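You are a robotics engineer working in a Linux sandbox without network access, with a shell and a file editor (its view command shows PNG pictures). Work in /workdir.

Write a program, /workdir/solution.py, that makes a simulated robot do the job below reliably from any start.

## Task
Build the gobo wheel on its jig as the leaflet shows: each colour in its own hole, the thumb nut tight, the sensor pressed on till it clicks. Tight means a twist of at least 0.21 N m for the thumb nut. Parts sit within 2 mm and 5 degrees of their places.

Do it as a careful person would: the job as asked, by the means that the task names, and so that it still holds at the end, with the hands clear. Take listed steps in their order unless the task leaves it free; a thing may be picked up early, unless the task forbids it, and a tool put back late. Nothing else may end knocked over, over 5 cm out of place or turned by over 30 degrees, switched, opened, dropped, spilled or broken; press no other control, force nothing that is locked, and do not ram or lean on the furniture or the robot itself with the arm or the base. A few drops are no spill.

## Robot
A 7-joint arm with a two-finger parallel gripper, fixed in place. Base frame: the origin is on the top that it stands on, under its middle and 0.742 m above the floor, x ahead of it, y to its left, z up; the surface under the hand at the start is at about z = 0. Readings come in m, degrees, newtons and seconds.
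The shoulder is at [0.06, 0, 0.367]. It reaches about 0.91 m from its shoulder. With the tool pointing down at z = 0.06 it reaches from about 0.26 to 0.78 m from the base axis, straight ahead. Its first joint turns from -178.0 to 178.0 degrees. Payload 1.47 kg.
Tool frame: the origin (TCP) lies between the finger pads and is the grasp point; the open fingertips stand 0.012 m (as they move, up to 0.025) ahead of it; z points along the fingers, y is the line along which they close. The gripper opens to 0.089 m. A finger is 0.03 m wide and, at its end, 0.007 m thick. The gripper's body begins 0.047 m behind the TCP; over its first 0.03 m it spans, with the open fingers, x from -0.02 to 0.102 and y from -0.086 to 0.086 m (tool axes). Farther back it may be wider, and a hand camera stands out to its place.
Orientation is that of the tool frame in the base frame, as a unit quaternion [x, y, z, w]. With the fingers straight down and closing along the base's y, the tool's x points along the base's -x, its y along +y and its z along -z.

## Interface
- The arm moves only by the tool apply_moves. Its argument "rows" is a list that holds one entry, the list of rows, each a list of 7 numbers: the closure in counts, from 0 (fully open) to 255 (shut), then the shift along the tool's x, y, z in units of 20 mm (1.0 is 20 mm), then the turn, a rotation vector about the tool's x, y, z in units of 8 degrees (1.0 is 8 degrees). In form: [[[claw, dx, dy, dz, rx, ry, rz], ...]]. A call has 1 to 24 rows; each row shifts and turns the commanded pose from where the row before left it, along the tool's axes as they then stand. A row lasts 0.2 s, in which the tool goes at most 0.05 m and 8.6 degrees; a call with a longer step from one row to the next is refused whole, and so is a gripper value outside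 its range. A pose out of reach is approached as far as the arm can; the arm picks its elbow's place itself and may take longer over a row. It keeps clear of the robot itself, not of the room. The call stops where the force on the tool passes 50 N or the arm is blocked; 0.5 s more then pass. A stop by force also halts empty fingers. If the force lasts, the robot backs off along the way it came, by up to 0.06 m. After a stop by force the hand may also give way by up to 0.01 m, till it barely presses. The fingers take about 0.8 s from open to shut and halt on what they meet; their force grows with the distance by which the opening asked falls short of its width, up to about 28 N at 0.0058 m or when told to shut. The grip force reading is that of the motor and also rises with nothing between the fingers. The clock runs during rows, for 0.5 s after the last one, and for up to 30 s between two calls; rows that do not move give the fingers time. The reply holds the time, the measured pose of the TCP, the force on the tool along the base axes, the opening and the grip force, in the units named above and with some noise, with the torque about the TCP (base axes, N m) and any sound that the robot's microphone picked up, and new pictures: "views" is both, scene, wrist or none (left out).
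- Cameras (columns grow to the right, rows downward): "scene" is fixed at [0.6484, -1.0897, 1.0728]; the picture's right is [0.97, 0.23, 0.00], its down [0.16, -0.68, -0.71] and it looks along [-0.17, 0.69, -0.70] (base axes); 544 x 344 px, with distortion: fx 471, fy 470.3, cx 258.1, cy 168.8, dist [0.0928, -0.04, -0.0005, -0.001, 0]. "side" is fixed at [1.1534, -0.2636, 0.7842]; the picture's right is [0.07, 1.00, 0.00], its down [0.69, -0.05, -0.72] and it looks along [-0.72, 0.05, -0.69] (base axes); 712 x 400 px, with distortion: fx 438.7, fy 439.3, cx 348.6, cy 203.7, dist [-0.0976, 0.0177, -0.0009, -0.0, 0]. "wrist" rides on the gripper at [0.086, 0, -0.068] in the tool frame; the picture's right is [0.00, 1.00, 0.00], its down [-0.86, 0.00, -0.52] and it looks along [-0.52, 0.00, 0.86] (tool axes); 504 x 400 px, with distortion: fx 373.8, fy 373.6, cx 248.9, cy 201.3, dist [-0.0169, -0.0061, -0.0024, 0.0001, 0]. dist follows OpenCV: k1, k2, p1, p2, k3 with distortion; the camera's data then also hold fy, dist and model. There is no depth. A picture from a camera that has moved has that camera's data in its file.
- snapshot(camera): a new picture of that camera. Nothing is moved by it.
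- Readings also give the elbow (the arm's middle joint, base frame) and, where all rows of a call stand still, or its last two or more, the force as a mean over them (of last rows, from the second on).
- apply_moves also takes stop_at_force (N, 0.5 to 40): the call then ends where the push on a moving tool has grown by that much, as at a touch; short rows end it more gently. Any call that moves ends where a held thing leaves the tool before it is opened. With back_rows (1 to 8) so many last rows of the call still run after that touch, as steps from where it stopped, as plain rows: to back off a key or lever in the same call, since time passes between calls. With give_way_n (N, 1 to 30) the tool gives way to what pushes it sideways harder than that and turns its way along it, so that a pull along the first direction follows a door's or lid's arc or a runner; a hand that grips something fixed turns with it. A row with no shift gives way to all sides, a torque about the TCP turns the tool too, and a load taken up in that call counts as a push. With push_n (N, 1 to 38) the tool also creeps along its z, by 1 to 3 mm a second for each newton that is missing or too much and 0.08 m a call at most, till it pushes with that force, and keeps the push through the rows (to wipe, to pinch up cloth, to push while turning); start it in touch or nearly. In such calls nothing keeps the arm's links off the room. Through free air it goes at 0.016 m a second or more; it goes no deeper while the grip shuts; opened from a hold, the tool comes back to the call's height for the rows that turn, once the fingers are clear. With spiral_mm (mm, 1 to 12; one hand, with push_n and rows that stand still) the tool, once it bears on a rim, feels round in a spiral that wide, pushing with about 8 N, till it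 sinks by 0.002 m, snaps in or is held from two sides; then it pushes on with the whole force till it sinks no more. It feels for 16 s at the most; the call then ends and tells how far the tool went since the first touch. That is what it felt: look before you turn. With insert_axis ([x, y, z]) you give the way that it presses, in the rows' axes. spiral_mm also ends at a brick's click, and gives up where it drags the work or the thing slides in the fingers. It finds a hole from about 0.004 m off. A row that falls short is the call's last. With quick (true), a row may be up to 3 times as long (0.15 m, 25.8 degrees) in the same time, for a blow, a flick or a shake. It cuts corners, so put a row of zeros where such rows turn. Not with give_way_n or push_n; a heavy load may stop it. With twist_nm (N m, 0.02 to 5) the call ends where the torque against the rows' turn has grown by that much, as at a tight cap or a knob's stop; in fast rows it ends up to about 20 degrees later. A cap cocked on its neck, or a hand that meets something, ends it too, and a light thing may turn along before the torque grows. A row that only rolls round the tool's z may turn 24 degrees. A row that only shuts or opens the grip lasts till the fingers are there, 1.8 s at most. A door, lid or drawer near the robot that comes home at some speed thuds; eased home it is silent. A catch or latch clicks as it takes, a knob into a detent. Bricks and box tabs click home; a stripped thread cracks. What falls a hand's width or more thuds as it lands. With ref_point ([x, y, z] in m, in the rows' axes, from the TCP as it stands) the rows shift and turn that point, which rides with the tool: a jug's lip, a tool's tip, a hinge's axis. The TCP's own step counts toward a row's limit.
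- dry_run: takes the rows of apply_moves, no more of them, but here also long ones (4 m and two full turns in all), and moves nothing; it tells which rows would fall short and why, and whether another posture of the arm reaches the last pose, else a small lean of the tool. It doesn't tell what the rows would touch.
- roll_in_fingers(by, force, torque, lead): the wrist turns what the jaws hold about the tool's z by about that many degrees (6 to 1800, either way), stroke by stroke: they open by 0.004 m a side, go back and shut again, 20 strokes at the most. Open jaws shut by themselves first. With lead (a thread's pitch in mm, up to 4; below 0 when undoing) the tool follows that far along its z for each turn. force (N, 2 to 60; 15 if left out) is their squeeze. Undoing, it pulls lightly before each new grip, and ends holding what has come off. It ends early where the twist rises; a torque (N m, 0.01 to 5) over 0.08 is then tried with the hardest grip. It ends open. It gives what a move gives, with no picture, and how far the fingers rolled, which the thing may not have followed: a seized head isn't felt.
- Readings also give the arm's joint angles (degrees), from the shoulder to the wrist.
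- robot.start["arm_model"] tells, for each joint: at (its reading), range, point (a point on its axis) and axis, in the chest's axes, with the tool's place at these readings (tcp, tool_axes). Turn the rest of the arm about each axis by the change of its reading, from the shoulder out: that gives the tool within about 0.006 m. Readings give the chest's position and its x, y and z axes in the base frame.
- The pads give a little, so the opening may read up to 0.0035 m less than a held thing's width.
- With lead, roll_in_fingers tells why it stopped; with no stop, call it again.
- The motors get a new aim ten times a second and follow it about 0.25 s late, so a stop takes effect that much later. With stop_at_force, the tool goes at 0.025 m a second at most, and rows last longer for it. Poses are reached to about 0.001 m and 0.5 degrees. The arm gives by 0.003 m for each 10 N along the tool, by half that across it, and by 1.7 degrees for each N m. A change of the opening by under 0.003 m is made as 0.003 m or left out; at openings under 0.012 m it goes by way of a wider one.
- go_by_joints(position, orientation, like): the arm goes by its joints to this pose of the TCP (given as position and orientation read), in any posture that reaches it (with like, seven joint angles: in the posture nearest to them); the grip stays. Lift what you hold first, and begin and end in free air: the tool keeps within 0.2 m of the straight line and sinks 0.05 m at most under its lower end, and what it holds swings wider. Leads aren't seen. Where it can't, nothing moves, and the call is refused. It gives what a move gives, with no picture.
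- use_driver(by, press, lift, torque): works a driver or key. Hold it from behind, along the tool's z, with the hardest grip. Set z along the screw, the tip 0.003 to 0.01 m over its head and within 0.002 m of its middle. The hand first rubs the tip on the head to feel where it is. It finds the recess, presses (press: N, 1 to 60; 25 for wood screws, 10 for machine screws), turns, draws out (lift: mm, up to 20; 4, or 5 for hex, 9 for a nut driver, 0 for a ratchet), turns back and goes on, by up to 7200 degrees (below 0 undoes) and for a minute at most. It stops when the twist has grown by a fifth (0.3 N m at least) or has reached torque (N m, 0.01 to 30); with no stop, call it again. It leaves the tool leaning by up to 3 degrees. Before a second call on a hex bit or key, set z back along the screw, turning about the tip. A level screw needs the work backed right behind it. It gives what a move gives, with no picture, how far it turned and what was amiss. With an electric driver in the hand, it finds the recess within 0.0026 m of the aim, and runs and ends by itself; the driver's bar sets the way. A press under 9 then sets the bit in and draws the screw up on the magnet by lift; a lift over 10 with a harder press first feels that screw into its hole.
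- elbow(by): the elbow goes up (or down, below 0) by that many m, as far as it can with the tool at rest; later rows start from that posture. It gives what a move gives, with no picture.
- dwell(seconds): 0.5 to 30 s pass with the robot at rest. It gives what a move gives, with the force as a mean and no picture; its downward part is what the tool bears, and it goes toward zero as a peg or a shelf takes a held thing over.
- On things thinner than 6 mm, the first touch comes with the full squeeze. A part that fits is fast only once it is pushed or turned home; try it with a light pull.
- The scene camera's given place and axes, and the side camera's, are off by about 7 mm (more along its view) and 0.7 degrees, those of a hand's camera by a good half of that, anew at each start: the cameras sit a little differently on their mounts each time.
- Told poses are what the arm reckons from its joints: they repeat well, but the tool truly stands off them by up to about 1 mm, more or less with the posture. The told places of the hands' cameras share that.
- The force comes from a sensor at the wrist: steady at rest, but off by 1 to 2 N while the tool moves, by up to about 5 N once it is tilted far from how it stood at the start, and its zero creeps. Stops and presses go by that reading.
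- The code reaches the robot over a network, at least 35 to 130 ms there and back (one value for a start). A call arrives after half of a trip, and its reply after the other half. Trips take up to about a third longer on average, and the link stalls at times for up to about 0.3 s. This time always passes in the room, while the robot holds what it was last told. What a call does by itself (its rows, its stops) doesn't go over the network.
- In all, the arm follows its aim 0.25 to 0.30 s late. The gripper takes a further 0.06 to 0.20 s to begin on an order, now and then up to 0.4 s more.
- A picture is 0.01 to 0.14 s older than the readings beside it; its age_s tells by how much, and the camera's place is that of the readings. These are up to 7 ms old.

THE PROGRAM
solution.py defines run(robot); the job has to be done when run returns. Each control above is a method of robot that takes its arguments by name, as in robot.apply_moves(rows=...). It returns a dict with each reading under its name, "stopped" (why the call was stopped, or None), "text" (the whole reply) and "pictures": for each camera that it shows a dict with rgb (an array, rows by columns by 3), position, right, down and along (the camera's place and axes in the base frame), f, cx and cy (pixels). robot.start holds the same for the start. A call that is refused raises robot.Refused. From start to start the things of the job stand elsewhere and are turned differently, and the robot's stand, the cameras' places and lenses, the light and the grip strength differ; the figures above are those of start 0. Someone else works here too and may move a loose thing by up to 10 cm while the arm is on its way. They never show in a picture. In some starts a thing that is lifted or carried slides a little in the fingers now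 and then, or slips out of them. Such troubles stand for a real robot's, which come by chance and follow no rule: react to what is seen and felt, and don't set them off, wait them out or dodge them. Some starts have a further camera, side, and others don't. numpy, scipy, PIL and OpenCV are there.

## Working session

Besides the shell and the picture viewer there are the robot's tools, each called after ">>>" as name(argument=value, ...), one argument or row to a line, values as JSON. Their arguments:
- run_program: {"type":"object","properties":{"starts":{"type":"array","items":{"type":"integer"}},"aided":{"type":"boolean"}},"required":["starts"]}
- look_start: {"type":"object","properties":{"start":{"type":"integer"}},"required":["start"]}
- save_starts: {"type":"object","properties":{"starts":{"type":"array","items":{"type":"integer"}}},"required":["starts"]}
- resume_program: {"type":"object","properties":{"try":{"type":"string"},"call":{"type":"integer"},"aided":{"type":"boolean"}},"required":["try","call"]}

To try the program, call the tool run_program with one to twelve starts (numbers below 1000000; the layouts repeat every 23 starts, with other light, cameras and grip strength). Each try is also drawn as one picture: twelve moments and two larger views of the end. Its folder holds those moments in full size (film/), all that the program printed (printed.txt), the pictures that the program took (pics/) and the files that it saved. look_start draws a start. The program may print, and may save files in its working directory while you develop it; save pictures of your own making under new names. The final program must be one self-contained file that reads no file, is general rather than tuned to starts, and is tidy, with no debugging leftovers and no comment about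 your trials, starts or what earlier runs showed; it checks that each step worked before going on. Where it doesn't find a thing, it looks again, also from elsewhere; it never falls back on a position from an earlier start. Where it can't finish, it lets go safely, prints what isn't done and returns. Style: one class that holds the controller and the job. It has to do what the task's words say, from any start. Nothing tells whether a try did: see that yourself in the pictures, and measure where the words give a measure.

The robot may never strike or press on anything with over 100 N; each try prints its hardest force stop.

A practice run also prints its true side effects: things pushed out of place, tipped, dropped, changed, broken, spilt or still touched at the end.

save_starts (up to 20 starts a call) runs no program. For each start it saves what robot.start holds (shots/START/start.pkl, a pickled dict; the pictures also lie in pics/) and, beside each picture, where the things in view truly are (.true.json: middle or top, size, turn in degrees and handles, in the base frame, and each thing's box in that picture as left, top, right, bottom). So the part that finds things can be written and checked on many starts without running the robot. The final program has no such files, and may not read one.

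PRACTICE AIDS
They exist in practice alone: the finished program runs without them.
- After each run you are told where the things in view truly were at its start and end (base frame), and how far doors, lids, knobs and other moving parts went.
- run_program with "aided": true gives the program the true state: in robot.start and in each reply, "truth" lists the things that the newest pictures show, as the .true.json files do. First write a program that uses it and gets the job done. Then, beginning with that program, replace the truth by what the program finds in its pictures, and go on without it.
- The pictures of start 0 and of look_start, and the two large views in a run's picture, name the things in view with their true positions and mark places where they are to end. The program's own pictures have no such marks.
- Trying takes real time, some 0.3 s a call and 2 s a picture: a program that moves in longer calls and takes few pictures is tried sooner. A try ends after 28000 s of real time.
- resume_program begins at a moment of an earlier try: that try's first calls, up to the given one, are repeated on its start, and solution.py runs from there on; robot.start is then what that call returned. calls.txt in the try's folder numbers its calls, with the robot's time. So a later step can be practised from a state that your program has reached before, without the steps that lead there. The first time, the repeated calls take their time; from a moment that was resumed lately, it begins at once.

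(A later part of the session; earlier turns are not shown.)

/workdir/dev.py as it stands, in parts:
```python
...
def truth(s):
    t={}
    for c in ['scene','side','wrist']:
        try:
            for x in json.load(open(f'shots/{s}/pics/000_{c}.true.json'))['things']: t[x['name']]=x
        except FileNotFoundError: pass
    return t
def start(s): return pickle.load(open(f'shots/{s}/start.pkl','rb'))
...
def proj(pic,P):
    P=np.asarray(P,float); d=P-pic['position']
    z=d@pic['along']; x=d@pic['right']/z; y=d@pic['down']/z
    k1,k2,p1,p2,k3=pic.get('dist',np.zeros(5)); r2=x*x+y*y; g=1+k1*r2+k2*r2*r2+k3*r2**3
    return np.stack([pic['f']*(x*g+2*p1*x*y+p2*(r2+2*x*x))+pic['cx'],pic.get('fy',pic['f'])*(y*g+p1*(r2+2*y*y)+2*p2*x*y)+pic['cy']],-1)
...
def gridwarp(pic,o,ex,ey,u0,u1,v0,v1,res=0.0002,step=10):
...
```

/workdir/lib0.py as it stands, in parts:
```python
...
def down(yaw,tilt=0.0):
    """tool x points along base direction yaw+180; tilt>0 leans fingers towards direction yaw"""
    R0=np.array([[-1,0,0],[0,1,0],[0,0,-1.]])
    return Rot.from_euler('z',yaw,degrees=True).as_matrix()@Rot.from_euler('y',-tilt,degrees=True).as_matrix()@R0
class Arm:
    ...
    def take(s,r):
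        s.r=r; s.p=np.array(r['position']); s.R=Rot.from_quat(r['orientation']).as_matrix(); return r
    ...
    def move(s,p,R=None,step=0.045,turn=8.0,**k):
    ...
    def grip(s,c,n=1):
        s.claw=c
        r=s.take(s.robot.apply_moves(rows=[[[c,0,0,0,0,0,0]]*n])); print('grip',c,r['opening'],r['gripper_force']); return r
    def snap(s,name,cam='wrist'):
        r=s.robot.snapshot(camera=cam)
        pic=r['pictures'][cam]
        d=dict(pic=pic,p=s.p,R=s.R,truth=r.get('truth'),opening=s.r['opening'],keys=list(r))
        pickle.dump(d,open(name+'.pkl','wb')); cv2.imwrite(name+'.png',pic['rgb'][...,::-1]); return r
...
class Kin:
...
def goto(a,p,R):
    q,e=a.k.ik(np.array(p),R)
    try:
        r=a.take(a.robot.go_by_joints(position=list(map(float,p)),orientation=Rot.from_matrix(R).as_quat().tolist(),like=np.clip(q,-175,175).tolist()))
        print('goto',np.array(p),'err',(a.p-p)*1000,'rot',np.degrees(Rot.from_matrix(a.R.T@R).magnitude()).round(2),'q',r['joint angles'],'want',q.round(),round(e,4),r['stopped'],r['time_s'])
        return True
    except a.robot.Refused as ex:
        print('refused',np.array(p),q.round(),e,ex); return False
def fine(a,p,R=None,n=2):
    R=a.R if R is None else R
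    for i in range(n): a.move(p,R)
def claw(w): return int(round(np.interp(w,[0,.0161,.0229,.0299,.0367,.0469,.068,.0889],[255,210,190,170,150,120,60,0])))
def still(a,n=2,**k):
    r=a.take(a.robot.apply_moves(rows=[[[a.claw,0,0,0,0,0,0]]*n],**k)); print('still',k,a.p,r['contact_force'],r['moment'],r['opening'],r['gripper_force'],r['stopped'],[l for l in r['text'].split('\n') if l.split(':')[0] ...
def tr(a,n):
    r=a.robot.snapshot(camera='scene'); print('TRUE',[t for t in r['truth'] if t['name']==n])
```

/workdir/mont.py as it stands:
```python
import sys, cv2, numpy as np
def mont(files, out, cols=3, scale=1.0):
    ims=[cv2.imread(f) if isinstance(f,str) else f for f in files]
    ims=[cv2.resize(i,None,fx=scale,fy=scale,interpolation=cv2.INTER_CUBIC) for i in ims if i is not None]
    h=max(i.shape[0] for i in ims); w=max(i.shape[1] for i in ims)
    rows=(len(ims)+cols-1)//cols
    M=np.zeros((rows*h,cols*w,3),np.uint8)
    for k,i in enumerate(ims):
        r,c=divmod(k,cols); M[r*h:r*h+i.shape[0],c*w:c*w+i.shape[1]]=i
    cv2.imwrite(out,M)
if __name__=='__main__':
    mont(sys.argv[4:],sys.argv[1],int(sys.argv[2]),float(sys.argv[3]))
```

View /workdir/v/a.png

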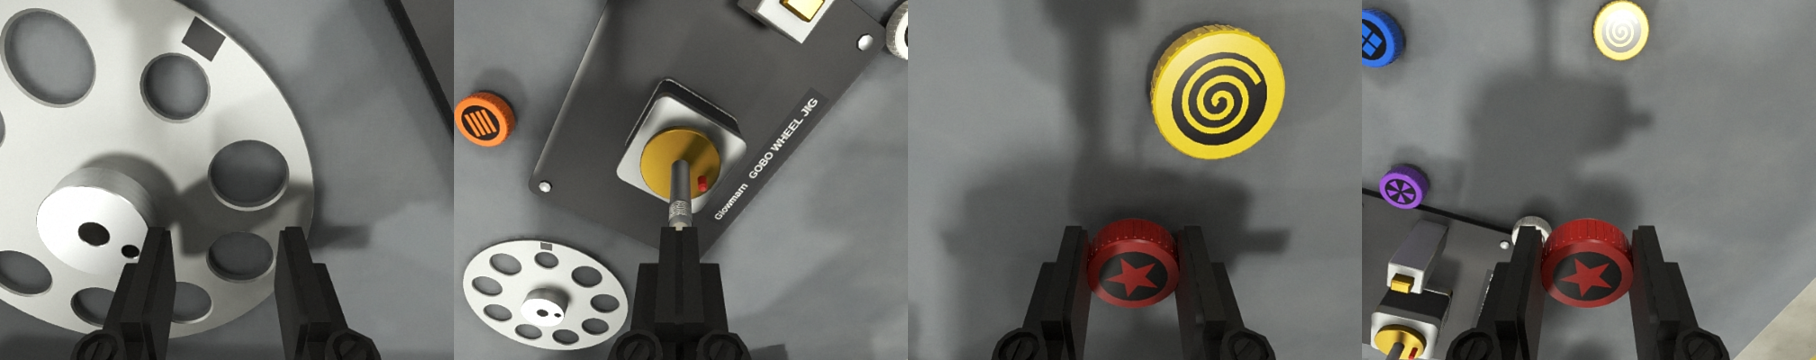

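```bash
cd /workdir; cat >> lib0.py <<'E'
Z=np.array([0,0,1.])
J=np.array([.4050,-.0962,0]); JY=-50.2
def where(a,n):
    r=a.robot.snapshot(camera='scene'); t=[t for t in r['truth'] if t['name']==n][0]; return np.array(t['centre'])*[1,1,0],t['yaw']
def pick(a,n,y,w,z,off=None):
    c,yaw=where(a,n); a.move([a.p[0],a.p[1],.18]); a.move(c+Z*.18,down(y)); a.grip(claw(w))
    for i in range(3):
        a.move(c+Z*.06,down(y)); c2,yaw=where(a,n)
        if np.linalg.norm(c2-c)<.003: break
        c=c2; print('MOVED')
    if off is not None: c=c+off
    a.move(c+Z*.06,down(y)); a.move(c+Z*z,down(y),stop_at_force=5,step=.005); a.grip(255); a.move(c+Z*.18); a.snap(n.split()[0]+'_held'); return yaw
E
cat lib0.py > solution.py; cat >> solution.py <<'E'
def run(robot):
    a=Arm(robot); a.k=Kin(robot.start)
    goto(a,[.35,0,.25],down(180))
    yaw=pick(a,'gobo carrier',180,.06,.0305)
    R=down(180+JY-yaw); a.move(J+Z*.18,R)
    fine(a,J+Z*.145,R); a.snap('carr_over')
    a.move(J+Z*.083,R,stop_at_force=5,step=.005); still(a); a.snap('carr_in')
    still(a,2,push_n=8,spiral_mm=3)
    a.grip(claw(.055)); a.move(J+Z*.17); a.snap('carr_done'); tr(a,'gobo carrier')
    for i,n in ((1,'red gobo'),(2,'white gobo')):
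        pick(a,n,150 if i==1 else 130,.05,.033)
        an=JY+40*i; h=J+.056*np.array([np.cos(np.radians(an)),np.sin(np.radians(an)),0])
        R=down(an+90); a.move(h+Z*.18,R)
        fine(a,h+Z*.11+[.0025*(i-1),0,0],R); a.snap('gobo_over%d'%i)
        a.move(a.p-Z*.025,R,stop_at_force=4,step=.005); still(a); a.snap('gobo_in%d'%i)
        if i==2: still(a,2,push_n=8,spiral_mm=4)
        a.grip(claw(.042)); a.move(h+Z*.17); a.snap('gobo_done%d'%i); tr(a,n)
    for n,w,z,zz in (('retaining disc',.05,.030,.1),('nylon collar',.04,.027,.11),('thumb nut',.045,.029,.12)):
        pick(a,n,180 if n!='thumb nut' else 150,w,z)
        R=down(170); a.move(J+Z*.18,R); fine(a,J+Z*.145,R); a.snap(n.split()[0]+'_over')
        a.move(J+Z*zz,R,stop_at_force=4,step=.005); still(a); a.snap(n.split()[0]+'_in'); tr(a,n)
        if n!='thumb nut':
            a.grip(claw(w)); a.move(J+Z*.17); tr(a,n)
E
```

```text
(no output)
```

>>> run_program(
  starts=[0],
  aided=true,
)

```text
start 0: the program ran to its end; ended at 161 s after 132 calls; force stops 0; side effects: gobo nut is still touched; picture: runs/007_start0/film.png
truly, at the start (base frame, m): gobo carrier middle [0.268, 0.029, 0.008], turned -31.0 degrees; red gobo middle [0.485, -0.337, 0.009], turned -42.0 degrees; white gobo middle [0.421, -0.245, 0.009], turned 4.0 degrees; green gobo middle [0.706, -0.456, 0.009], turned 45.0 degrees; orange gobo middle [0.456, 0.021, 0.009], turned 86.0 degrees; purple gobo middle [0.513, -0.185, 0.009], turned 138.0 degrees; yellow gobo middle [0.528, -0.386, 0.009], turned 161.0 degrees; blue gobo middle [0.603, -0.249, 0.009], turned 101.0 degrees; pink gobo middle [0.581, -0.054, 0.009], turned 133.0 degrees; retaining disc middle [0.334, 0.28, 0.007], turned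 -65.0 degrees; nylon collar middle [0.462, 0.169, 0.005], turned 64.0 degrees; thumb nut middle [0.652, -0.044, 0.007], turned 11.0 degrees; index sensor middle [0.606, -0.127, 0.011], turned 77.0 degrees; leaflet middle [0.716, 0.114, 0.133], turned -49.0 degrees
truly, at the end (base frame, m): gobo carrier middle [0.405, -0.096, 0.066], turned -52.0 degrees; red gobo middle [0.459, -0.108, 0.065], turned -114.0 degrees; white gobo middle [0.454, -0.07, 0.065], turned -2.0 degrees; green gobo middle [0.706, -0.456, 0.009], turned 45.0 degrees; orange gobo middle [0.456, 0.021, 0.009], turned 86.0 degrees; purple gobo middle [0.513, -0.185, 0.009], turned 138.0 degrees; yellow gobo middle [0.528, -0.386, 0.009], turned 161.0 degrees; blue gobo middle [0.603, -0.249, 0.009], turned 101.0 degrees; pink gobo middle [0.581, -0.054, 0.009], turned 133.0 degrees; retaining disc middle [0.405, -0.096, 0.081], turned -74.0 degrees; nylon collar middle [0.405, -0.096, 0.092], turned 54.0 degrees; thumb nut middle [0.405, -0.096, 0.113], turned 21.0 degrees; index sensor middle [0.606, -0.127, 0.011], turned 77.0 degrees; leaflet middle [0.716, 0.114, 0.133], turned -49.0 degrees

move [ 0.405  -0.0962  0.11  ] err [0.2 0.2 4.3] rot 0.19 q [-3.6, 6.7, -11.3, 152.2, 3.5, 21.1, -8.0] F [-0.3, 0.3, 0.6]
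still {} [ 0.4053 -0.096   0.1143] [0.0, 0.1, 0.2] [0.0, 0.0, -0.01] 0.0216 28.4 None ['mean force: [-0.09, 0.43, 0.16]', "joints allow a turn about the tool's z of: [190.0, -170.0]"]
TRUE [{'name': 'nylon collar', 'centre': [0.405, -0.096, 0.092], 'size': [0.021, 0.021, 0.01], 'yaw': 54.0, 'tilt': 0, 'foot_top_z': [0.087, 0.097]}]
grip 140 0.0396 0.1
move [ 0.405  -0.0962  0.17  ] err [-0.5 -0.5  0.2] rot 0.11 q [-3.6, -4.4, -12.3, 151.5, -1.8, 32.5, -4.2] F [0.2, 0.2, -0.3]
TRUE [{'name': 'nylon collar', 'centre': [0.405, -0.096, 0.092], 'size': [0.021, 0.021, 0.01], 'yaw': 54.0, 'tilt': 0, 'foot_top_z': [0.087, 0.097]}]
move [ 0.4045 -0.0967  0.18  ] err [0.2 0.3 0. ] rot 0.0 q [-3.7, -6.0, -12.2, 151.1, -2.3, 34.6, -3.8] F [0.3, 0.2, -0.3]
move [ 0.652 -0.044  0.18 ] err [ 0.6  0.6 -0.1] rot 0.42 q [2.4, 33.6, -7.9, 95.7, 5.7, 51.4, 21.9] F [0.2, 0.6, -0.5]
grip 126 0.0444 0.0
move [ 0.652 -0.044  0.06 ] err [ 1.3 -0.8  0.9] rot 0.12 q [1.4, 46.6, -6.5, 95.9, 7.4, 37.9, 21.1] F [0.1, 0.4, -0.2]
move [ 0.652 -0.044  0.06 ] err [-0.8  0.5 -1.3] rot 0.15 q [1.5, 46.5, -6.4, 96.4, 7.4, 37.4, 21.1] F [0.0, 0.4, -0.2]
move [ 0.652 -0.044  0.029] err [ 1.  -0.2  0. ] rot 0.12 q [1.1, 50.8, -6.0, 94.6, 7.8, 35.1, 20.9] F [0.0, 0.4, -0.2]
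grip 255 0.0299 28.0
move [ 0.652 -0.044  0.18 ] err [0.2 0.1 0.9] rot 0.23 q [2.2, 33.1, -7.8, 96.5, 5.8, 50.6, 22.1] F [0.0, 0.2, -0.6]
move [ 0.405  -0.0962  0.18  ] err [0.7 0.  0. ] rot 0.34 q [-4.4, -5.7, -11.2, 150.6, -2.4, 35.1, -3.6] F [0.1, 0.2, -0.8]
move [ 0.405  -0.0962  0.145 ] err [-0.1  0.  -0.2] rot 0.38 q [-4.1, 0.5, -11.6, 152.0, 1.1, 27.5, -6.5] F [0.2, 0.2, -0.8]
move [ 0.405  -0.0962  0.145 ] err [0.5 0.3 0.6] rot 0.38 q [-4.0, 0.3, -11.5, 152.1, 0.1, 27.3, -5.4] F [-0.2, 0.1, -0.5]
STOPPED stopped in row 4: the force on the tool changed by as much as was asked; the commanded pose now lies on the row's line, as far along as the tool got
move [ 0.405  -0.0962  0.12  ] err [ 0.1  0.2 15. ] rot 0.26 q [-4.0, 2.3, -11.4, 152.3, 1.0, 25.2, -6.4] F [0.1, 0.2, 0.6]
still {} [ 0.4053 -0.096   0.135 ] [2.5, 0.6, -1.0] [0.06, -0.07, 0.0] 0.0288 27.7 None ['mean force: [0.5, 0.24, 0.04]', "joints allow a turn about the tool's z of: [180.0, -170.0]"]
TRUE [{'name': 'thumb nut', 'centre': [0.405, -0.096, 0.113], 'size': [0.029, 0.029, 0.013], 'yaw': 21.0, 'tilt': 0, 'foot_top_z': [0.106, 0.119]}]
```

```bash
cd /workdir/runs/007_start0; grep -B1 -E "^(still|TRUE|MOVED|grip 255)" printed.txt | grep -v '^--' | sed -e "s/'size'.*'yaw'/yaw/; s/\"joints allow.*\]\",//; s/the commanded pose.*one//; s/ q \[[^]]*\]//" | cut -c1-210; tail -2 calls.txt
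```

```text
move [0.268  0.029  0.0305] err [ 0.8  0.4 -0.8] rot 0.16 F [0.0, 0.0, -0.3]
grip 255 0.0387 27.5
move [ 0.405  -0.0962  0.083 ] err [ 0.6 -0.6  4.6] rot 0.23 F [-0.5, 0.7, 1.3]
still {} [ 0.4051 -0.0965  0.0881] [1.9, 1.6, -1.8] [0.03, -0.03, 0.0] 0.0387 27.5 None ['mean force: [0.9, 0.84, -0.93]', "joints allow a turn about the tool's z of: [220.0, -230.0]"]
still {'push_n': 8, 'spiral_mm': 3} [ 0.4057 -0.0957  0.0871] [-0.2, -0.4, -0.2] [0.03, 0.0, -0.01] 0.0387 27.9 stopped in row 2: it sank and bears again, or is held from two sides; ']
move [ 0.405  -0.0962  0.17  ] err [-0.5  0.4 -0.2] rot 0.11 F [0.1, 0.1, 0.2]
TRUE [{'name': 'gobo carrier', 'centre': [0.405, -0.095, 0.066], yaw: -51.0, 'tilt': 0, 'foot_top_z': [0.058, 0.074]}]
move [ 0.485 -0.337  0.033] err [ 0.4 -0.6  0. ] rot 0.12 F [0.1, 0.2, 0.0]
grip 255 0.0328 28.2
move [ 0.4597 -0.1067  0.0852] err [0.7 0.9 3.2] rot 0.5 F [-0.2, 0.0, 1.3]
still {} [ 0.4604 -0.1058  0.0885] [0.1, -0.2, 1.3] [0.01, 0.03, 0.0] 0.0328 27.7 None ['mean force: [-0.06, -0.08, 1.37]', "joints allow a turn about the tool's z of: [130.0, -310.0]"]
move [ 0.4601 -0.1061  0.17  ] err [-0.615  -0.5833 -0.6   ] rot 0.32 F [0.1, -0.2, 0.1]
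TRUE [{'name': 'red gobo', 'centre': [0.46, -0.105, 0.065], yaw: -112.0, 'tilt': 0, 'foot_top_z': [0.056, 0.074]}]
move [ 0.421 -0.245  0.033] err [ 0.8  0.8 -0.7] rot 0.27 F [0.0, 0.0, 0.1]
grip 255 0.0323 28.2
move [ 0.4569 -0.0681  0.0849] err [-1.6 -0.3  6.2] rot 0.17 F [-0.6, -0.1, 0.7]
still {} [ 0.4555 -0.0685  0.0912] [-2.4, -0.9, 1.0] [-0.01, 0.07, -0.01] 0.0323 28.2 None ['mean force: [-1.69, -0.58, 0.92]', "joints allow a turn about the tool's z of: [170.0, -270.0]"]
still {'push_n': 8, 'spiral_mm': 4} [ 0.4549 -0.0701  0.0867] [-7.5, 1.8, 9.9] [-0.06, 0.27, -0.08] 0.0323 28.0 None ['mean force: [-2.13, -0.32, 7.71]',  'the tool went since the first touch: [-0.0008, -0.0016
move [ 0.4536 -0.0684  0.17  ] err [ 1.3051 -0.9305 -2.4   ] rot 0.68 F [-0.2, 0.4, -0.3]
TRUE [{'name': 'white gobo', 'centre': [0.454, -0.07, 0.065], yaw: -2.0, 'tilt': 0, 'foot_top_z': [0.056, 0.074]}]
move [0.334 0.28  0.03 ] err [ 0.  -0.2  0.4] rot 0.47 F [0.0, 0.0, 0.0]
grip 255 0.0312 28.3
move [ 0.405  -0.0962  0.1   ] err [ 0.  -0.2  3.6] rot 0.27 F [-0.3, 0.5, 0.4]
still {} [ 0.405  -0.0964  0.1036] [0.0, 0.3, 0.2] [-0.01, -0.02, -0.01] 0.0312 27.5 None ['mean force: [-0.04, 0.34, 0.25]', "joints allow a turn about the tool's z of: [230.0, -220.0]"]
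TRUE [{'name': 'retaining disc', 'centre': [0.405, -0.096, 0.081], yaw: -74.0, 'tilt': 0, 'foot_top_z': [0.074, 0.087]}]
move [ 0.405  -0.0962  0.17  ] err [-1.   0.2  0.7] rot 0.23 F [-0.2, -0.1, 0.0]
TRUE [{'name': 'retaining disc', 'centre': [0.405, -0.096, 0.081], yaw: -74.0, 'tilt': 0, 'foot_top_z': [0.074, 0.087]}]
move [0.462 0.169 0.027] err [ 0.7  0.1 -0.2] rot 0.54 F [-0.2, 0.2, -0.3]
grip 255 0.0216 28.2
move [ 0.405  -0.0962  0.11  ] err [0.2 0.2 4.3] rot 0.19 F [-0.3, 0.3, 0.6]
still {} [ 0.4053 -0.096   0.1143] [0.0, 0.1, 0.2] [0.0, 0.0, -0.01] 0.0216 28.4 None ['mean force: [-0.09, 0.43, 0.16]', "joints allow a turn about the tool's z of: [190.0, -170.0]"]
TRUE [{'name': 'nylon collar', 'centre': [0.405, -0.096, 0.092], yaw: 54.0, 'tilt': 0, 'foot_top_z': [0.087, 0.097]}]
move [ 0.405  -0.0962  0.17  ] err [-0.5 -0.5  0.2] rot 0.11 F [0.2, 0.2, -0.3]
TRUE [{'name': 'nylon collar', 'centre': [0.405, -0.096, 0.092], yaw: 54.0, 'tilt': 0, 'foot_top_z': [0.087, 0.097]}]
move [ 0.652 -0.044  0.029] err [ 1.  -0.2  0. ] rot 0.12 F [0.0, 0.4, -0.2]
grip 255 0.0299 28.0
move [ 0.405  -0.0962  0.12  ] err [ 0.1  0.2 15. ] rot 0.26 F [0.1, 0.2, 0.6]
still {} [ 0.4053 -0.096   0.135 ] [2.5, 0.6, -1.0] [0.06, -0.07, 0.0] 0.0288 27.7 None ['mean force: [0.5, 0.24, 0.04]', "joints allow a turn about the tool's z of: [180.0, -170.0]"]
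TRUE [{'name': 'thumb nut', 'centre': [0.405, -0.096, 0.113], yaw: 21.0, 'tilt': 0, 'foot_top_z': [0.106, 0.119]}]
131 161.0 s snapshot
132 161.1 s snapshot
```

```bash
cd /workdir; cat >> lib0.py <<'E'
def extra(r): return [l for l in r['text'].split('\n') if l.split(':')[0] not in ('time_s','position','orientation','contact_force','moment','opening','gripper_force','elbow','chest position','chest axes')]
E
cat lib0.py > solution.py; cat >> solution.py <<'E'
def run(robot):
    r=robot.dwell(seconds=.5); robot.start.update({k:r[k] for k in r if k!='pictures'})
    a=Arm(robot); a.claw=255
    for i in range(5):
        r=a.take(robot.roll_in_fingers(by=720,force=20,torque=0.3,lead=1.5)); print(r['time_s'],a.p,r['opening'],r['moment'],r['contact_force'],r['stopped'],extra(r)); tr(a,'thumb nut')
        if 'twist' in r['text']: break
    print([k for k in r])
    a.claw=claw(.045); a.grip(a.claw); a.move(J+Z*.18); a.snap('nut_done'); tr(a,'gobo carrier')
    c,yaw=where(a,'index sensor')
    e=np.array([np.cos(np.radians(yaw)),np.sin(np.radians(yaw)),0])
    pick(a,'index sensor',yaw+180,.042,.031,off=e*.0062)
    h=J+.094*np.array([np.cos(np.radians(JY)),np.sin(np.radians(JY)),0])
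    R=down(JY+180); a.move(h+Z*.18,R); fine(a,h+Z*.11,R); a.snap('sensor_over')
    a.move(h+Z*.085,R,stop_at_force=4,step=.005); still(a); a.snap('sensor_in'); tr(a,'index sensor')
    for f in (10,20,30,38):
        r=still(a,6,push_n=f); tr(a,'index sensor')
        if 'click' in r['text']: break
    a.snap('sensor_pressed')
    a.grip(claw(.042)); a.move(h+Z*.17); a.snap('sensor_done'); tr(a,'index sensor')
E
```

```text
(no output)
```

>>> resume_program(
  try="007_start0",
  call=132,
  aided=true,
)

```text
start 0: the program ran to its end; ended at 360 s after 46 calls; force stops 1, the hardest at 50 N; side effects: none; picture: runs/008_start0/film.png
truly, at the start (base frame, m): gobo carrier middle [0.268, 0.029, 0.008], turned -31.0 degrees; red gobo middle [0.485, -0.337, 0.009], turned -42.0 degrees; white gobo middle [0.421, -0.245, 0.009], turned 4.0 degrees; green gobo middle [0.706, -0.456, 0.009], turned 45.0 degrees; orange gobo middle [0.456, 0.021, 0.009], turned 86.0 degrees; purple gobo middle [0.513, -0.185, 0.009], turned 138.0 degrees; yellow gobo middle [0.528, -0.386, 0.009], turned 161.0 degrees; blue gobo middle [0.603, -0.249, 0.009], turned 101.0 degrees; pink gobo middle [0.581, -0.054, 0.009], turned 133.0 degrees; retaining disc middle [0.334, 0.28, 0.007], turned -65.0 degrees; nylon collar middle [0.462, 0.169, 0.005], turned 64.0 degrees; thumb nut middle [0.652, -0.044, 0.007], turned 11.0 degrees; index sensor middle [0.606, -0.127, 0.011], turned 77.0 degrees; leaflet middle [0.716, 0.114, 0.133], turned -49.0 degrees
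truly, at the end (base frame, m): gobo carrier middle [0.405, -0.096, 0.066], turned -52.0 degrees; red gobo middle [0.459, -0.108, 0.065], turned -114.0 degrees; white gobo middle [0.454, -0.07, 0.065], turned -2.0 degrees; green gobo middle [0.706, -0.456, 0.009], turned 45.0 degrees; orange gobo middle [0.456, 0.021, 0.009], turned 86.0 degrees; purple gobo middle [0.513, -0.185, 0.009], turned 138.0 degrees; yellow gobo middle [0.528, -0.386, 0.009], turned 161.0 degrees; blue gobo middle [0.603, -0.249, 0.009], turned 101.0 degrees; pink gobo middle [0.581, -0.054, 0.009], turned 133.0 degrees; retaining disc middle [0.405, -0.096, 0.081], turned -74.0 degrees; nylon collar middle [0.405, -0.096, 0.092], turned 54.0 degrees; thumb nut middle [0.405, -0.096, 0.104], turned 11.0 degrees; index sensor middle [0.461, -0.163, 0.073], turned -50.0 degrees; leaflet middle [0.716, 0.114, 0.133], turned -49.0 degrees
] err [0.1297 0.2187 9.1   ] rot 0.04 q [-7.8, 21.4, -13.5, 135.1, 12.0, 24.6, 18.9] F [-0.5, 1.0, 3.1]
still {} [ 0.4653 -0.1682  0.0941] [-0.8, 0.9, 3.2] [0.0, -0.03, -0.01] 0.024 28.1 None ['mean force: [-0.48, 0.97, 3.11]', "joints allow a turn about the tool's z of: [190.0, -250.0]"]
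TRUE [{'name': 'index sensor', 'centre': [0.461, -0.163, 0.074], 'size': [0.032, 0.024, 0.022], 'yaw': -50.0, 'tilt': 0, 'foot_top_z': [0.063, 0.085]}]
still {'push_n': 10} [ 0.4654 -0.1681  0.094 ] [-3.2, 1.8, 8.9] [0.01, 0.08, 0.01] 0.024 27.9 None ['mean force: [-3.12, 1.8, 9.05]', "joints allow a turn about the tool's z of: [190.0, -250.0]"]
TRUE [{'name': 'index sensor', 'centre': [0.461, -0.163, 0.074], 'size': [0.032, 0.024, 0.022], 'yaw': -50.0, 'tilt': 0, 'foot_top_z': [0.063, 0.085]}]
still {'push_n': 20} [ 0.4654 -0.1682  0.0939] [-7.3, 3.5, 18.9] [0.06, 0.19, 0.01] 0.024 28.0 None ['mean force: [-7.29, 3.48, 19.05]', "joints allow a turn about the tool's z of: [190.0, -250.0]"]
TRUE [{'name': 'index sensor', 'centre': [0.461, -0.163, 0.074], 'size': [0.032, 0.024, 0.022], 'yaw': -50.0, 'tilt': 0, 'foot_top_z': [0.063, 0.085]}]
still {'push_n': 30} [ 0.465  -0.1682  0.0931] [-12.1, 5.3, 31.1] [0.15, 0.32, 0.02] 0.024 28.1 None ['mean force: [-11.52, 5.14, 29.1]', "joints allow a turn about the tool's z of: [190.0, -250.0]", 'heard: snap']
TRUE [{'name': 'index sensor', 'centre': [0.461, -0.163, 0.073], 'size': [0.032, 0.024, 0.022], 'yaw': -50.0, 'tilt': 0, 'foot_top_z': [0.062, 0.084]}]
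still {'push_n': 38} [ 0.4659 -0.1696  0.0868] [-0.9, 0.2, 2.5] [-0.04, 0.15, -0.07] 0.024 28.1 stopped in row 6: the force on the tool passed its limit at 50 N (the readings are from after the stop); the commanded pose is now the measured one ['mean force: [-11.2, 4.41, 31.14]', "joints allow a turn about the tool's z of: [190.0, -250.0]", 'stops so far: 1, the hardest at 50 N', 'stopped in row 6: the force on the tool passed its limit at 50 N (the readings are from after the stop); the commanded pose is now the measured one']
TRUE [{'name': 'index sensor', 'centre': [0.461, -0.163, 0.073], 'size': [0.032, 0.024, 0.022], 'yaw': -50.0, 'tilt': 0, 'foot_top_z': [0.062, 0.084]}]
grip 134 0.0416 0.0
move [ 0.4652 -0.1684  0.17  ] err [-0.1703  0.1187  0.1   ] rot 0.23 q [-4.5, 9.4, -17.9, 135.1, 4.7, 35.7, 24.2] F [-0.1, 0.0, 0.2]
TRUE [{'name': 'index sensor', 'centre': [0.461, -0.163, 0.073], 'size': [0.032, 0.024, 0.022], 'yaw': -50.0, 'tilt': 0, 'foot_top_z': [0.062, 0.084]}]
```

```bash
cd /workdir/runs/008_start0; head -24 printed.txt | sed -e "s/'size'.*'yaw'/yaw/; s/\"joints allow.*\]\",//; s/ q \[[^]]*\]//" | cut -c1-520; python3 ../../mont.py ../../v/a.png 4 1 nut_done.png index_held.png sensor_over.png sensor_done.png ../007_start0/gobo_held.png ../007_start0/retaining_held.png ../007_start0/nylon_over.png ../007_start0/thumb_over.png
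```

```text
212.0 [ 0.4049 -0.0961  0.1314] 0.0444 [-0.08, -0.02, -0.01] [-0.1, 0.6, 0.0] None ['mean force: [-0.15, 0.7, -0.05]', 'joint angles: [-7.6, 3.2, -7.8, 151.9, 1.0, 25.2, -6.0]', 'fingers rolled: 720.0', 'strokes: 6']
TRUE [{'name': 'thumb nut', 'centre': [0.405, -0.096, 0.11], yaw: 20.0, 'tilt': 0, 'foot_top_z': [0.103, 0.116]}]
262.2 [ 0.4047 -0.0959  0.1279] 0.0444 [-0.08, -0.04, -0.01] [-0.2, 0.6, -0.1] None ['mean force: [0.09, 0.55, -0.23]', 'joint angles: [-8.3, 4.2, -6.9, 151.2, -0.6, 25.8, -4.1]', 'fingers rolled: 720.0', 'strokes: 6']
TRUE [{'name': 'thumb nut', 'centre': [0.405, -0.096, 0.107], yaw: 20.0, 'tilt': 0, 'foot_top_z': [0.1, 0.113]}]
313.9 [ 0.4049 -0.0959  0.125 ] 0.0444 [-0.04, 0.0, -0.01] [0.0, 0.3, -0.1] None ['mean force: [-0.05, 0.16, -0.06]', 'joint angles: [-8.5, 4.9, -6.7, 151.2, -0.2, 25.1, -3.9]', 'fingers rolled: 720.0', 'strokes: 6']
TRUE [{'name': 'thumb nut', 'centre': [0.405, -0.096, 0.104], yaw: 19.0, 'tilt': 0, 'foot_top_z': [0.097, 0.11]}]
326.0 [ 0.4054 -0.0959  0.1246] 0.0444 [-0.06, 0.0, -0.01] [0.1, 0.5, -0.2] the twist at the wrist rose to the torque asked for ['mean force: [0.13, 0.4, -0.28]', 'joint angles: [-8.0, 4.9, -7.1, 151.3, 0.4, 24.7, 2.8]', 'fingers rolled: 0.0', 'strokes: 2', 'stopped: the twist at the wrist rose to the torque asked for']
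TRUE [{'name': 'thumb nut', 'centre': [0.405, -0.096, 0.104], yaw: 11.0, 'tilt': 0, 'foot_top_z': [0.097, 0.11]}]
['stopped', 'text', 'time_s', 'position', 'orientation', 'contact_force', 'mean force', 'moment', 'opening', 'gripper_force', 'joint angles', 'elbow', 'chest position', 'chest axes', 'fingers rolled', 'strokes', 'truth', 'pictures']
grip 126 0.0444 0.1
move [ 0.405  -0.0962  0.18  ] err [-0.5 -0.1  0. ] rot 0.0 F [0.0, 0.4, -0.1]
TRUE [{'name': 'gobo carrier', 'centre': [0.405, -0.096, 0.066], yaw: -52.0, 'tilt': 0, 'foot_top_z': [0.058, 0.074]}]
move [ 0.4045 -0.0963  0.18  ] err [ 0.2  0.  -0.2] rot 0.0 F [0.1, 0.3, -0.1]
move [ 0.606 -0.127  0.18 ] err [0.7 0.2 0. ] rot 0.14 F [0.1, 0.2, -0.3]
grip 134 0.0411 0.0
move [ 0.606 -0.127  0.06 ] err [-0.4  0.7 -0.2] rot 0.27 F [0.1, 0.6, -0.7]
move [ 0.6074 -0.121   0.06  ] err [ 0.1053 -0.3411 -0.4   ] rot 0.42 F [-0.1, 0.1, -0.2]
move [ 0.6074 -0.121   0.031 ] err [ 0.0053 -0.1411 -0.2   ] rot 0.56 F [-0.3, 0.3, -0.1]
grip 255 0.024 28.0
move [ 0.6074 -0.121   0.18  ] err [-0.7947 -0.6411  0.5   ] rot 0.11 F [-0.1, 0.3, -0.1]
move [ 0.4652 -0.1684  0.18  ] err [-0.0703  1.5187  0.    ] rot 0.12 F [0.1, 0.1, -0.2]
move [ 0.4652 -0.1684  0.11  ] err [ 1.0297 -0.8813 -0.4   ] rot 0.04 F [0.0, 0.3, -0.2]
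move [ 0.4652 -0.1684  0.11  ] err [-0.4703 -0.1813 -0.6   ] rot 0.04 F [-0.2, 0.3, 0.0]
STOPPED stopped in row 5: the force on the tool changed by as much as was asked; the commanded pose now lies on the row's line, as far along as the tool got
```

View /workdir/v/a.png

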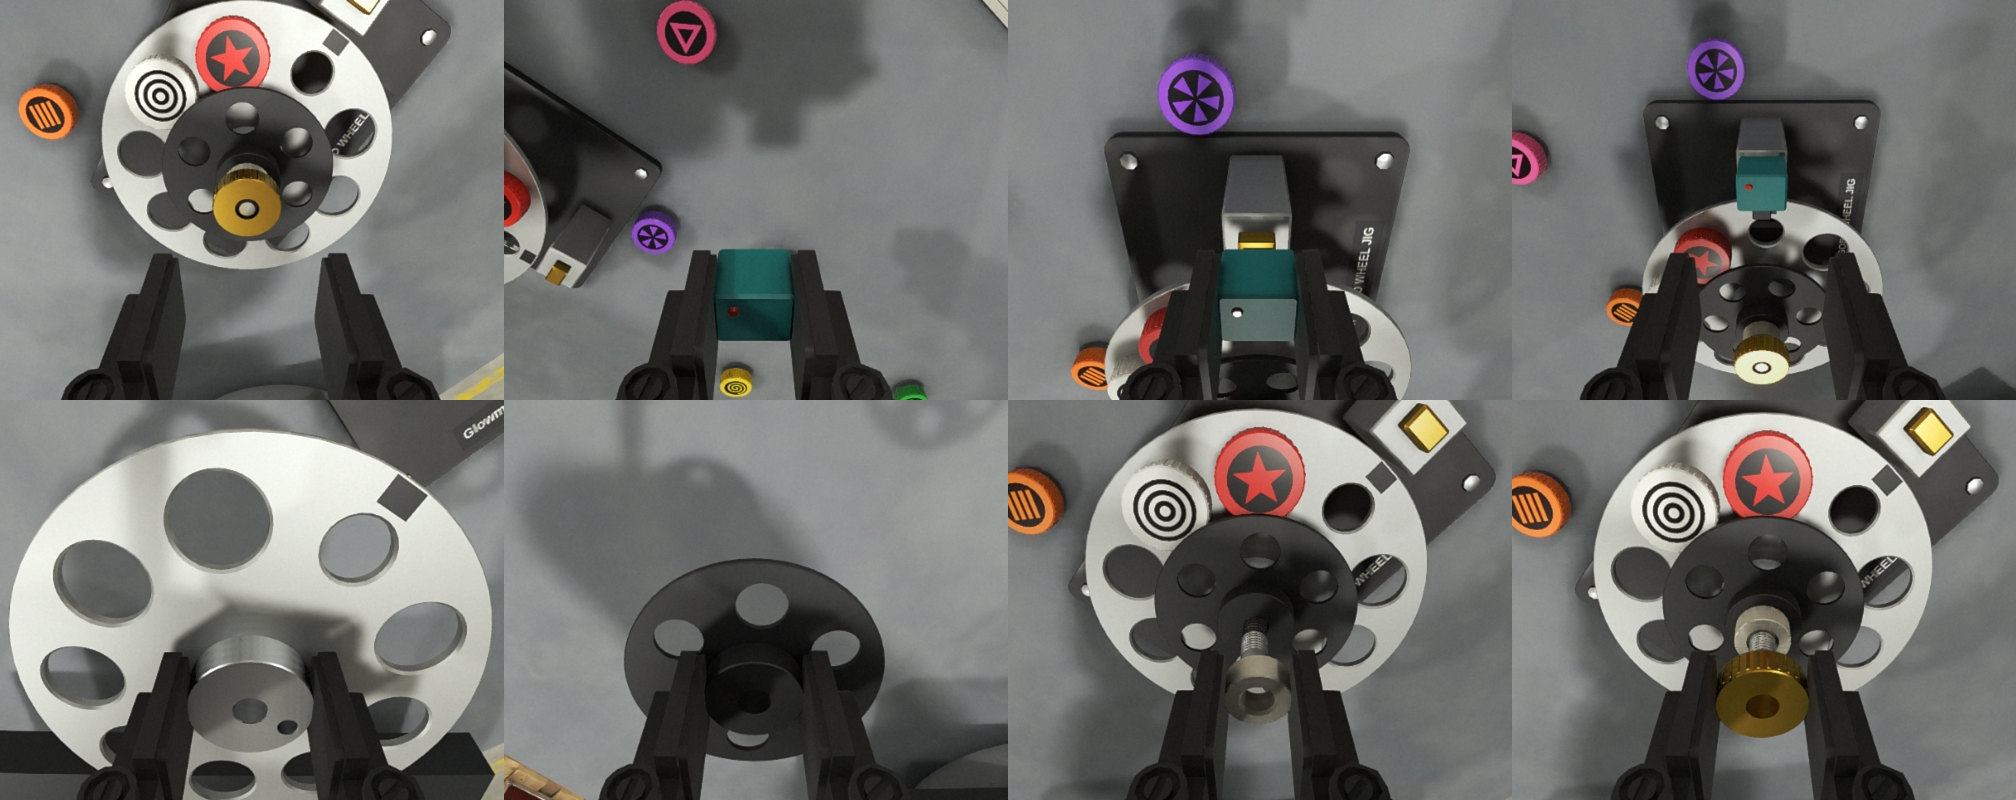

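```bash
cd /workdir; python3 - <<'E'
from dev import *
from mont import mont
ims=[]; L=[]
for s in list(range(26))+[46,47]:
    d=start(s); M=R.from_quat(d['orientation']).as_matrix(); p=np.array(d['position'])
    for c in ('scene','side'):
        pic=d['pictures'][c]; v=p-pic['position']; dist=np.linalg.norm(v); v=M.T@v/dist
        uv=proj(pic,p+[0,0,.2]); 
        if uv[1]>0: L.append((s,c,dist,v))
for ax in (0,1):
    for s,c,dist,v in sorted(L,key=lambda l:-abs(l[3][ax])/l[2]**.5)[:2]:
        d=start(s); M=R.from_quat(d['orientation']).as_matrix(); p=np.array(d['position']); print(s,c,dist,v)
        ims.append(gridwarp(d['pictures'][c],p,M[:,1-ax],-M[:,2],-.13,.13,-.04,.3,res=.0006,step=20))
mont(ims,'v/a.png',4,1)
import itertools
for s in range(23):
    t=truth(s); t.pop('leaflet',None)
    print(s,min((round(np.linalg.norm(np.array(a['centre'][:2])-b['centre'][:2])-a['size'][0]/2-b['size'][0]/2,3),a['name'],b['name']) for a,b in itertools.combinations(t.values(),2)),end='; ')
E
```

```text
23 side 0.7688504015736742 [ 0.77024087 -0.17415612  0.61351337]
0 side 0.886550274942149 [0.78134544 0.33874582 0.52416655]
1 scene 0.7425179189756973 [-0.06168001 -0.80699682  0.58732589]
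24 scene 0.867037317535987 [-0.18073442 -0.80551874  0.56433557]
0 (np.float64(0.033), 'red gobo', 'yellow gobo'); 1 (np.float64(0.035), 'nylon collar', 'thumb nut'); 2 (np.float64(0.032), 'red gobo', 'green gobo'); 3 (np.float64(0.03), 'pink gobo', 'retaining disc'); 4 (np.float64(0.033), 'purple gobo', 'yellow gobo'); 5 (np.float64(0.053), 'orange gobo', 'nylon collar'); 6 (np.float64(0.038), 'pink gobo', 'nylon collar'); 7 (np.float64(0.05), 'orange gobo', 'purple gobo'); 8 (np.float64(0.028), 'white gobo', 'nylon collar'); 9 (np.float64(0.036), 'red gobo', 'thumb nut'); 10 (np.float64(0.026), 'red gobo', 'white gobo'); 11 (np.float64(0.041), 'nylon collar', 'index sensor'); 12 (np.float64(0.031), 'blue gobo', 'index sensor'); 13 (np.float64(0.034), 'orange gobo', 'blue gobo'); 14 (np.float64(0.058), 'orange gobo', 'blue gobo'); 15 (np.float64(0.03), 'retaining disc', 'thumb nut'); 16 (np.float64(0.039), 'retaining disc', 'index sensor'); 17 (np.float64(0.046), 'red gobo', 'pink gobo'); 18 (np.float64(0.035), 'red gobo', 'pink gobo'); 19 (np.float64(0.049), 'orange gobo', 'thumb nut'); 20 (np.float64(0.035), 'red gobo', 'white gobo'); 21 (np.float64(0.022), 'red gobo', 'index sensor'); 22 (np.float64(0.036), 'yellow gobo', 'nylon collar'); 
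```

View /workdir/v/a.png

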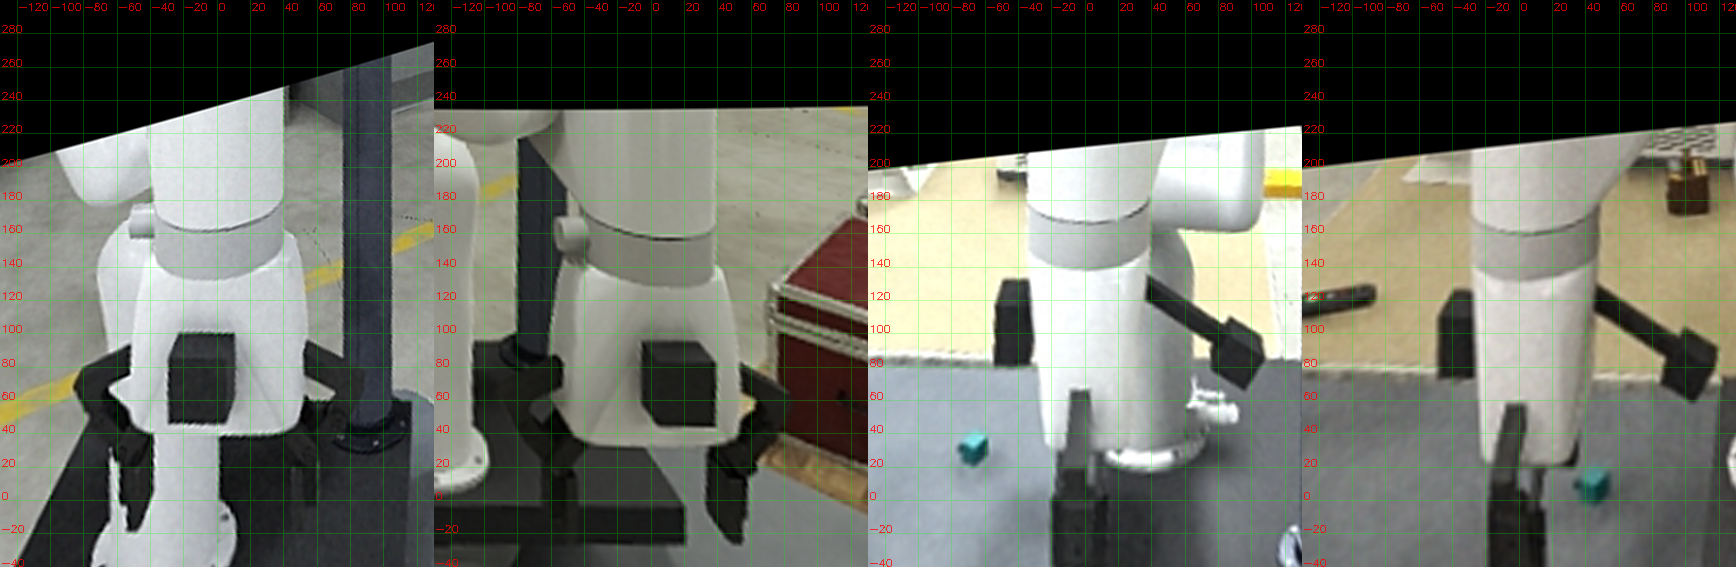

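```bash
cd /workdir; cat lib0.py > solution.py; cat >> solution.py <<'E'
def hand(yaw,tilt): return Rot.from_euler('ZY',[yaw,-tilt],degrees=True).as_matrix()@np.diag([1.,-1,-1])
def run(robot):
    a=Arm(robot); a.k=Kin(robot.start); out=[]
    a.move(a.p+[0,0,.45-a.p[2]])
    az=np.degrees(np.arctan2(a.p[1],a.p[0]-.06))
    def P(r,az,z): return np.array([.06+r*np.cos(np.radians(az)),r*np.sin(np.radians(az)),z])
    goto(a,P(.45,az,.45),hand(az,10))
    for r,t,azs in ((.45,10,(-90,-45,0,45,90)),(.62,31,(85,51,17,-17,-51,-85))):
        for z in azs:
            for m in np.linspace(az,z,int(abs(z-az)/45)+2)[1:]: a.move(P(r,m,.42),hand(m,t))
            az=z
            rr=a.take(robot.apply_moves(rows=[[[0]*7]],views='wrist')); out.append({k:rr[k] for k in rr if k!='text'})
    pickle.dump((robot.start,out),open('survey.pkl','wb'))
    import os; open('printed2.txt','w').close()
import builtins
def print(*a,**k):
    if a and a[0] in('STOPPED','refused'): builtins.print(*a)
E
```

```text
(no output)
```

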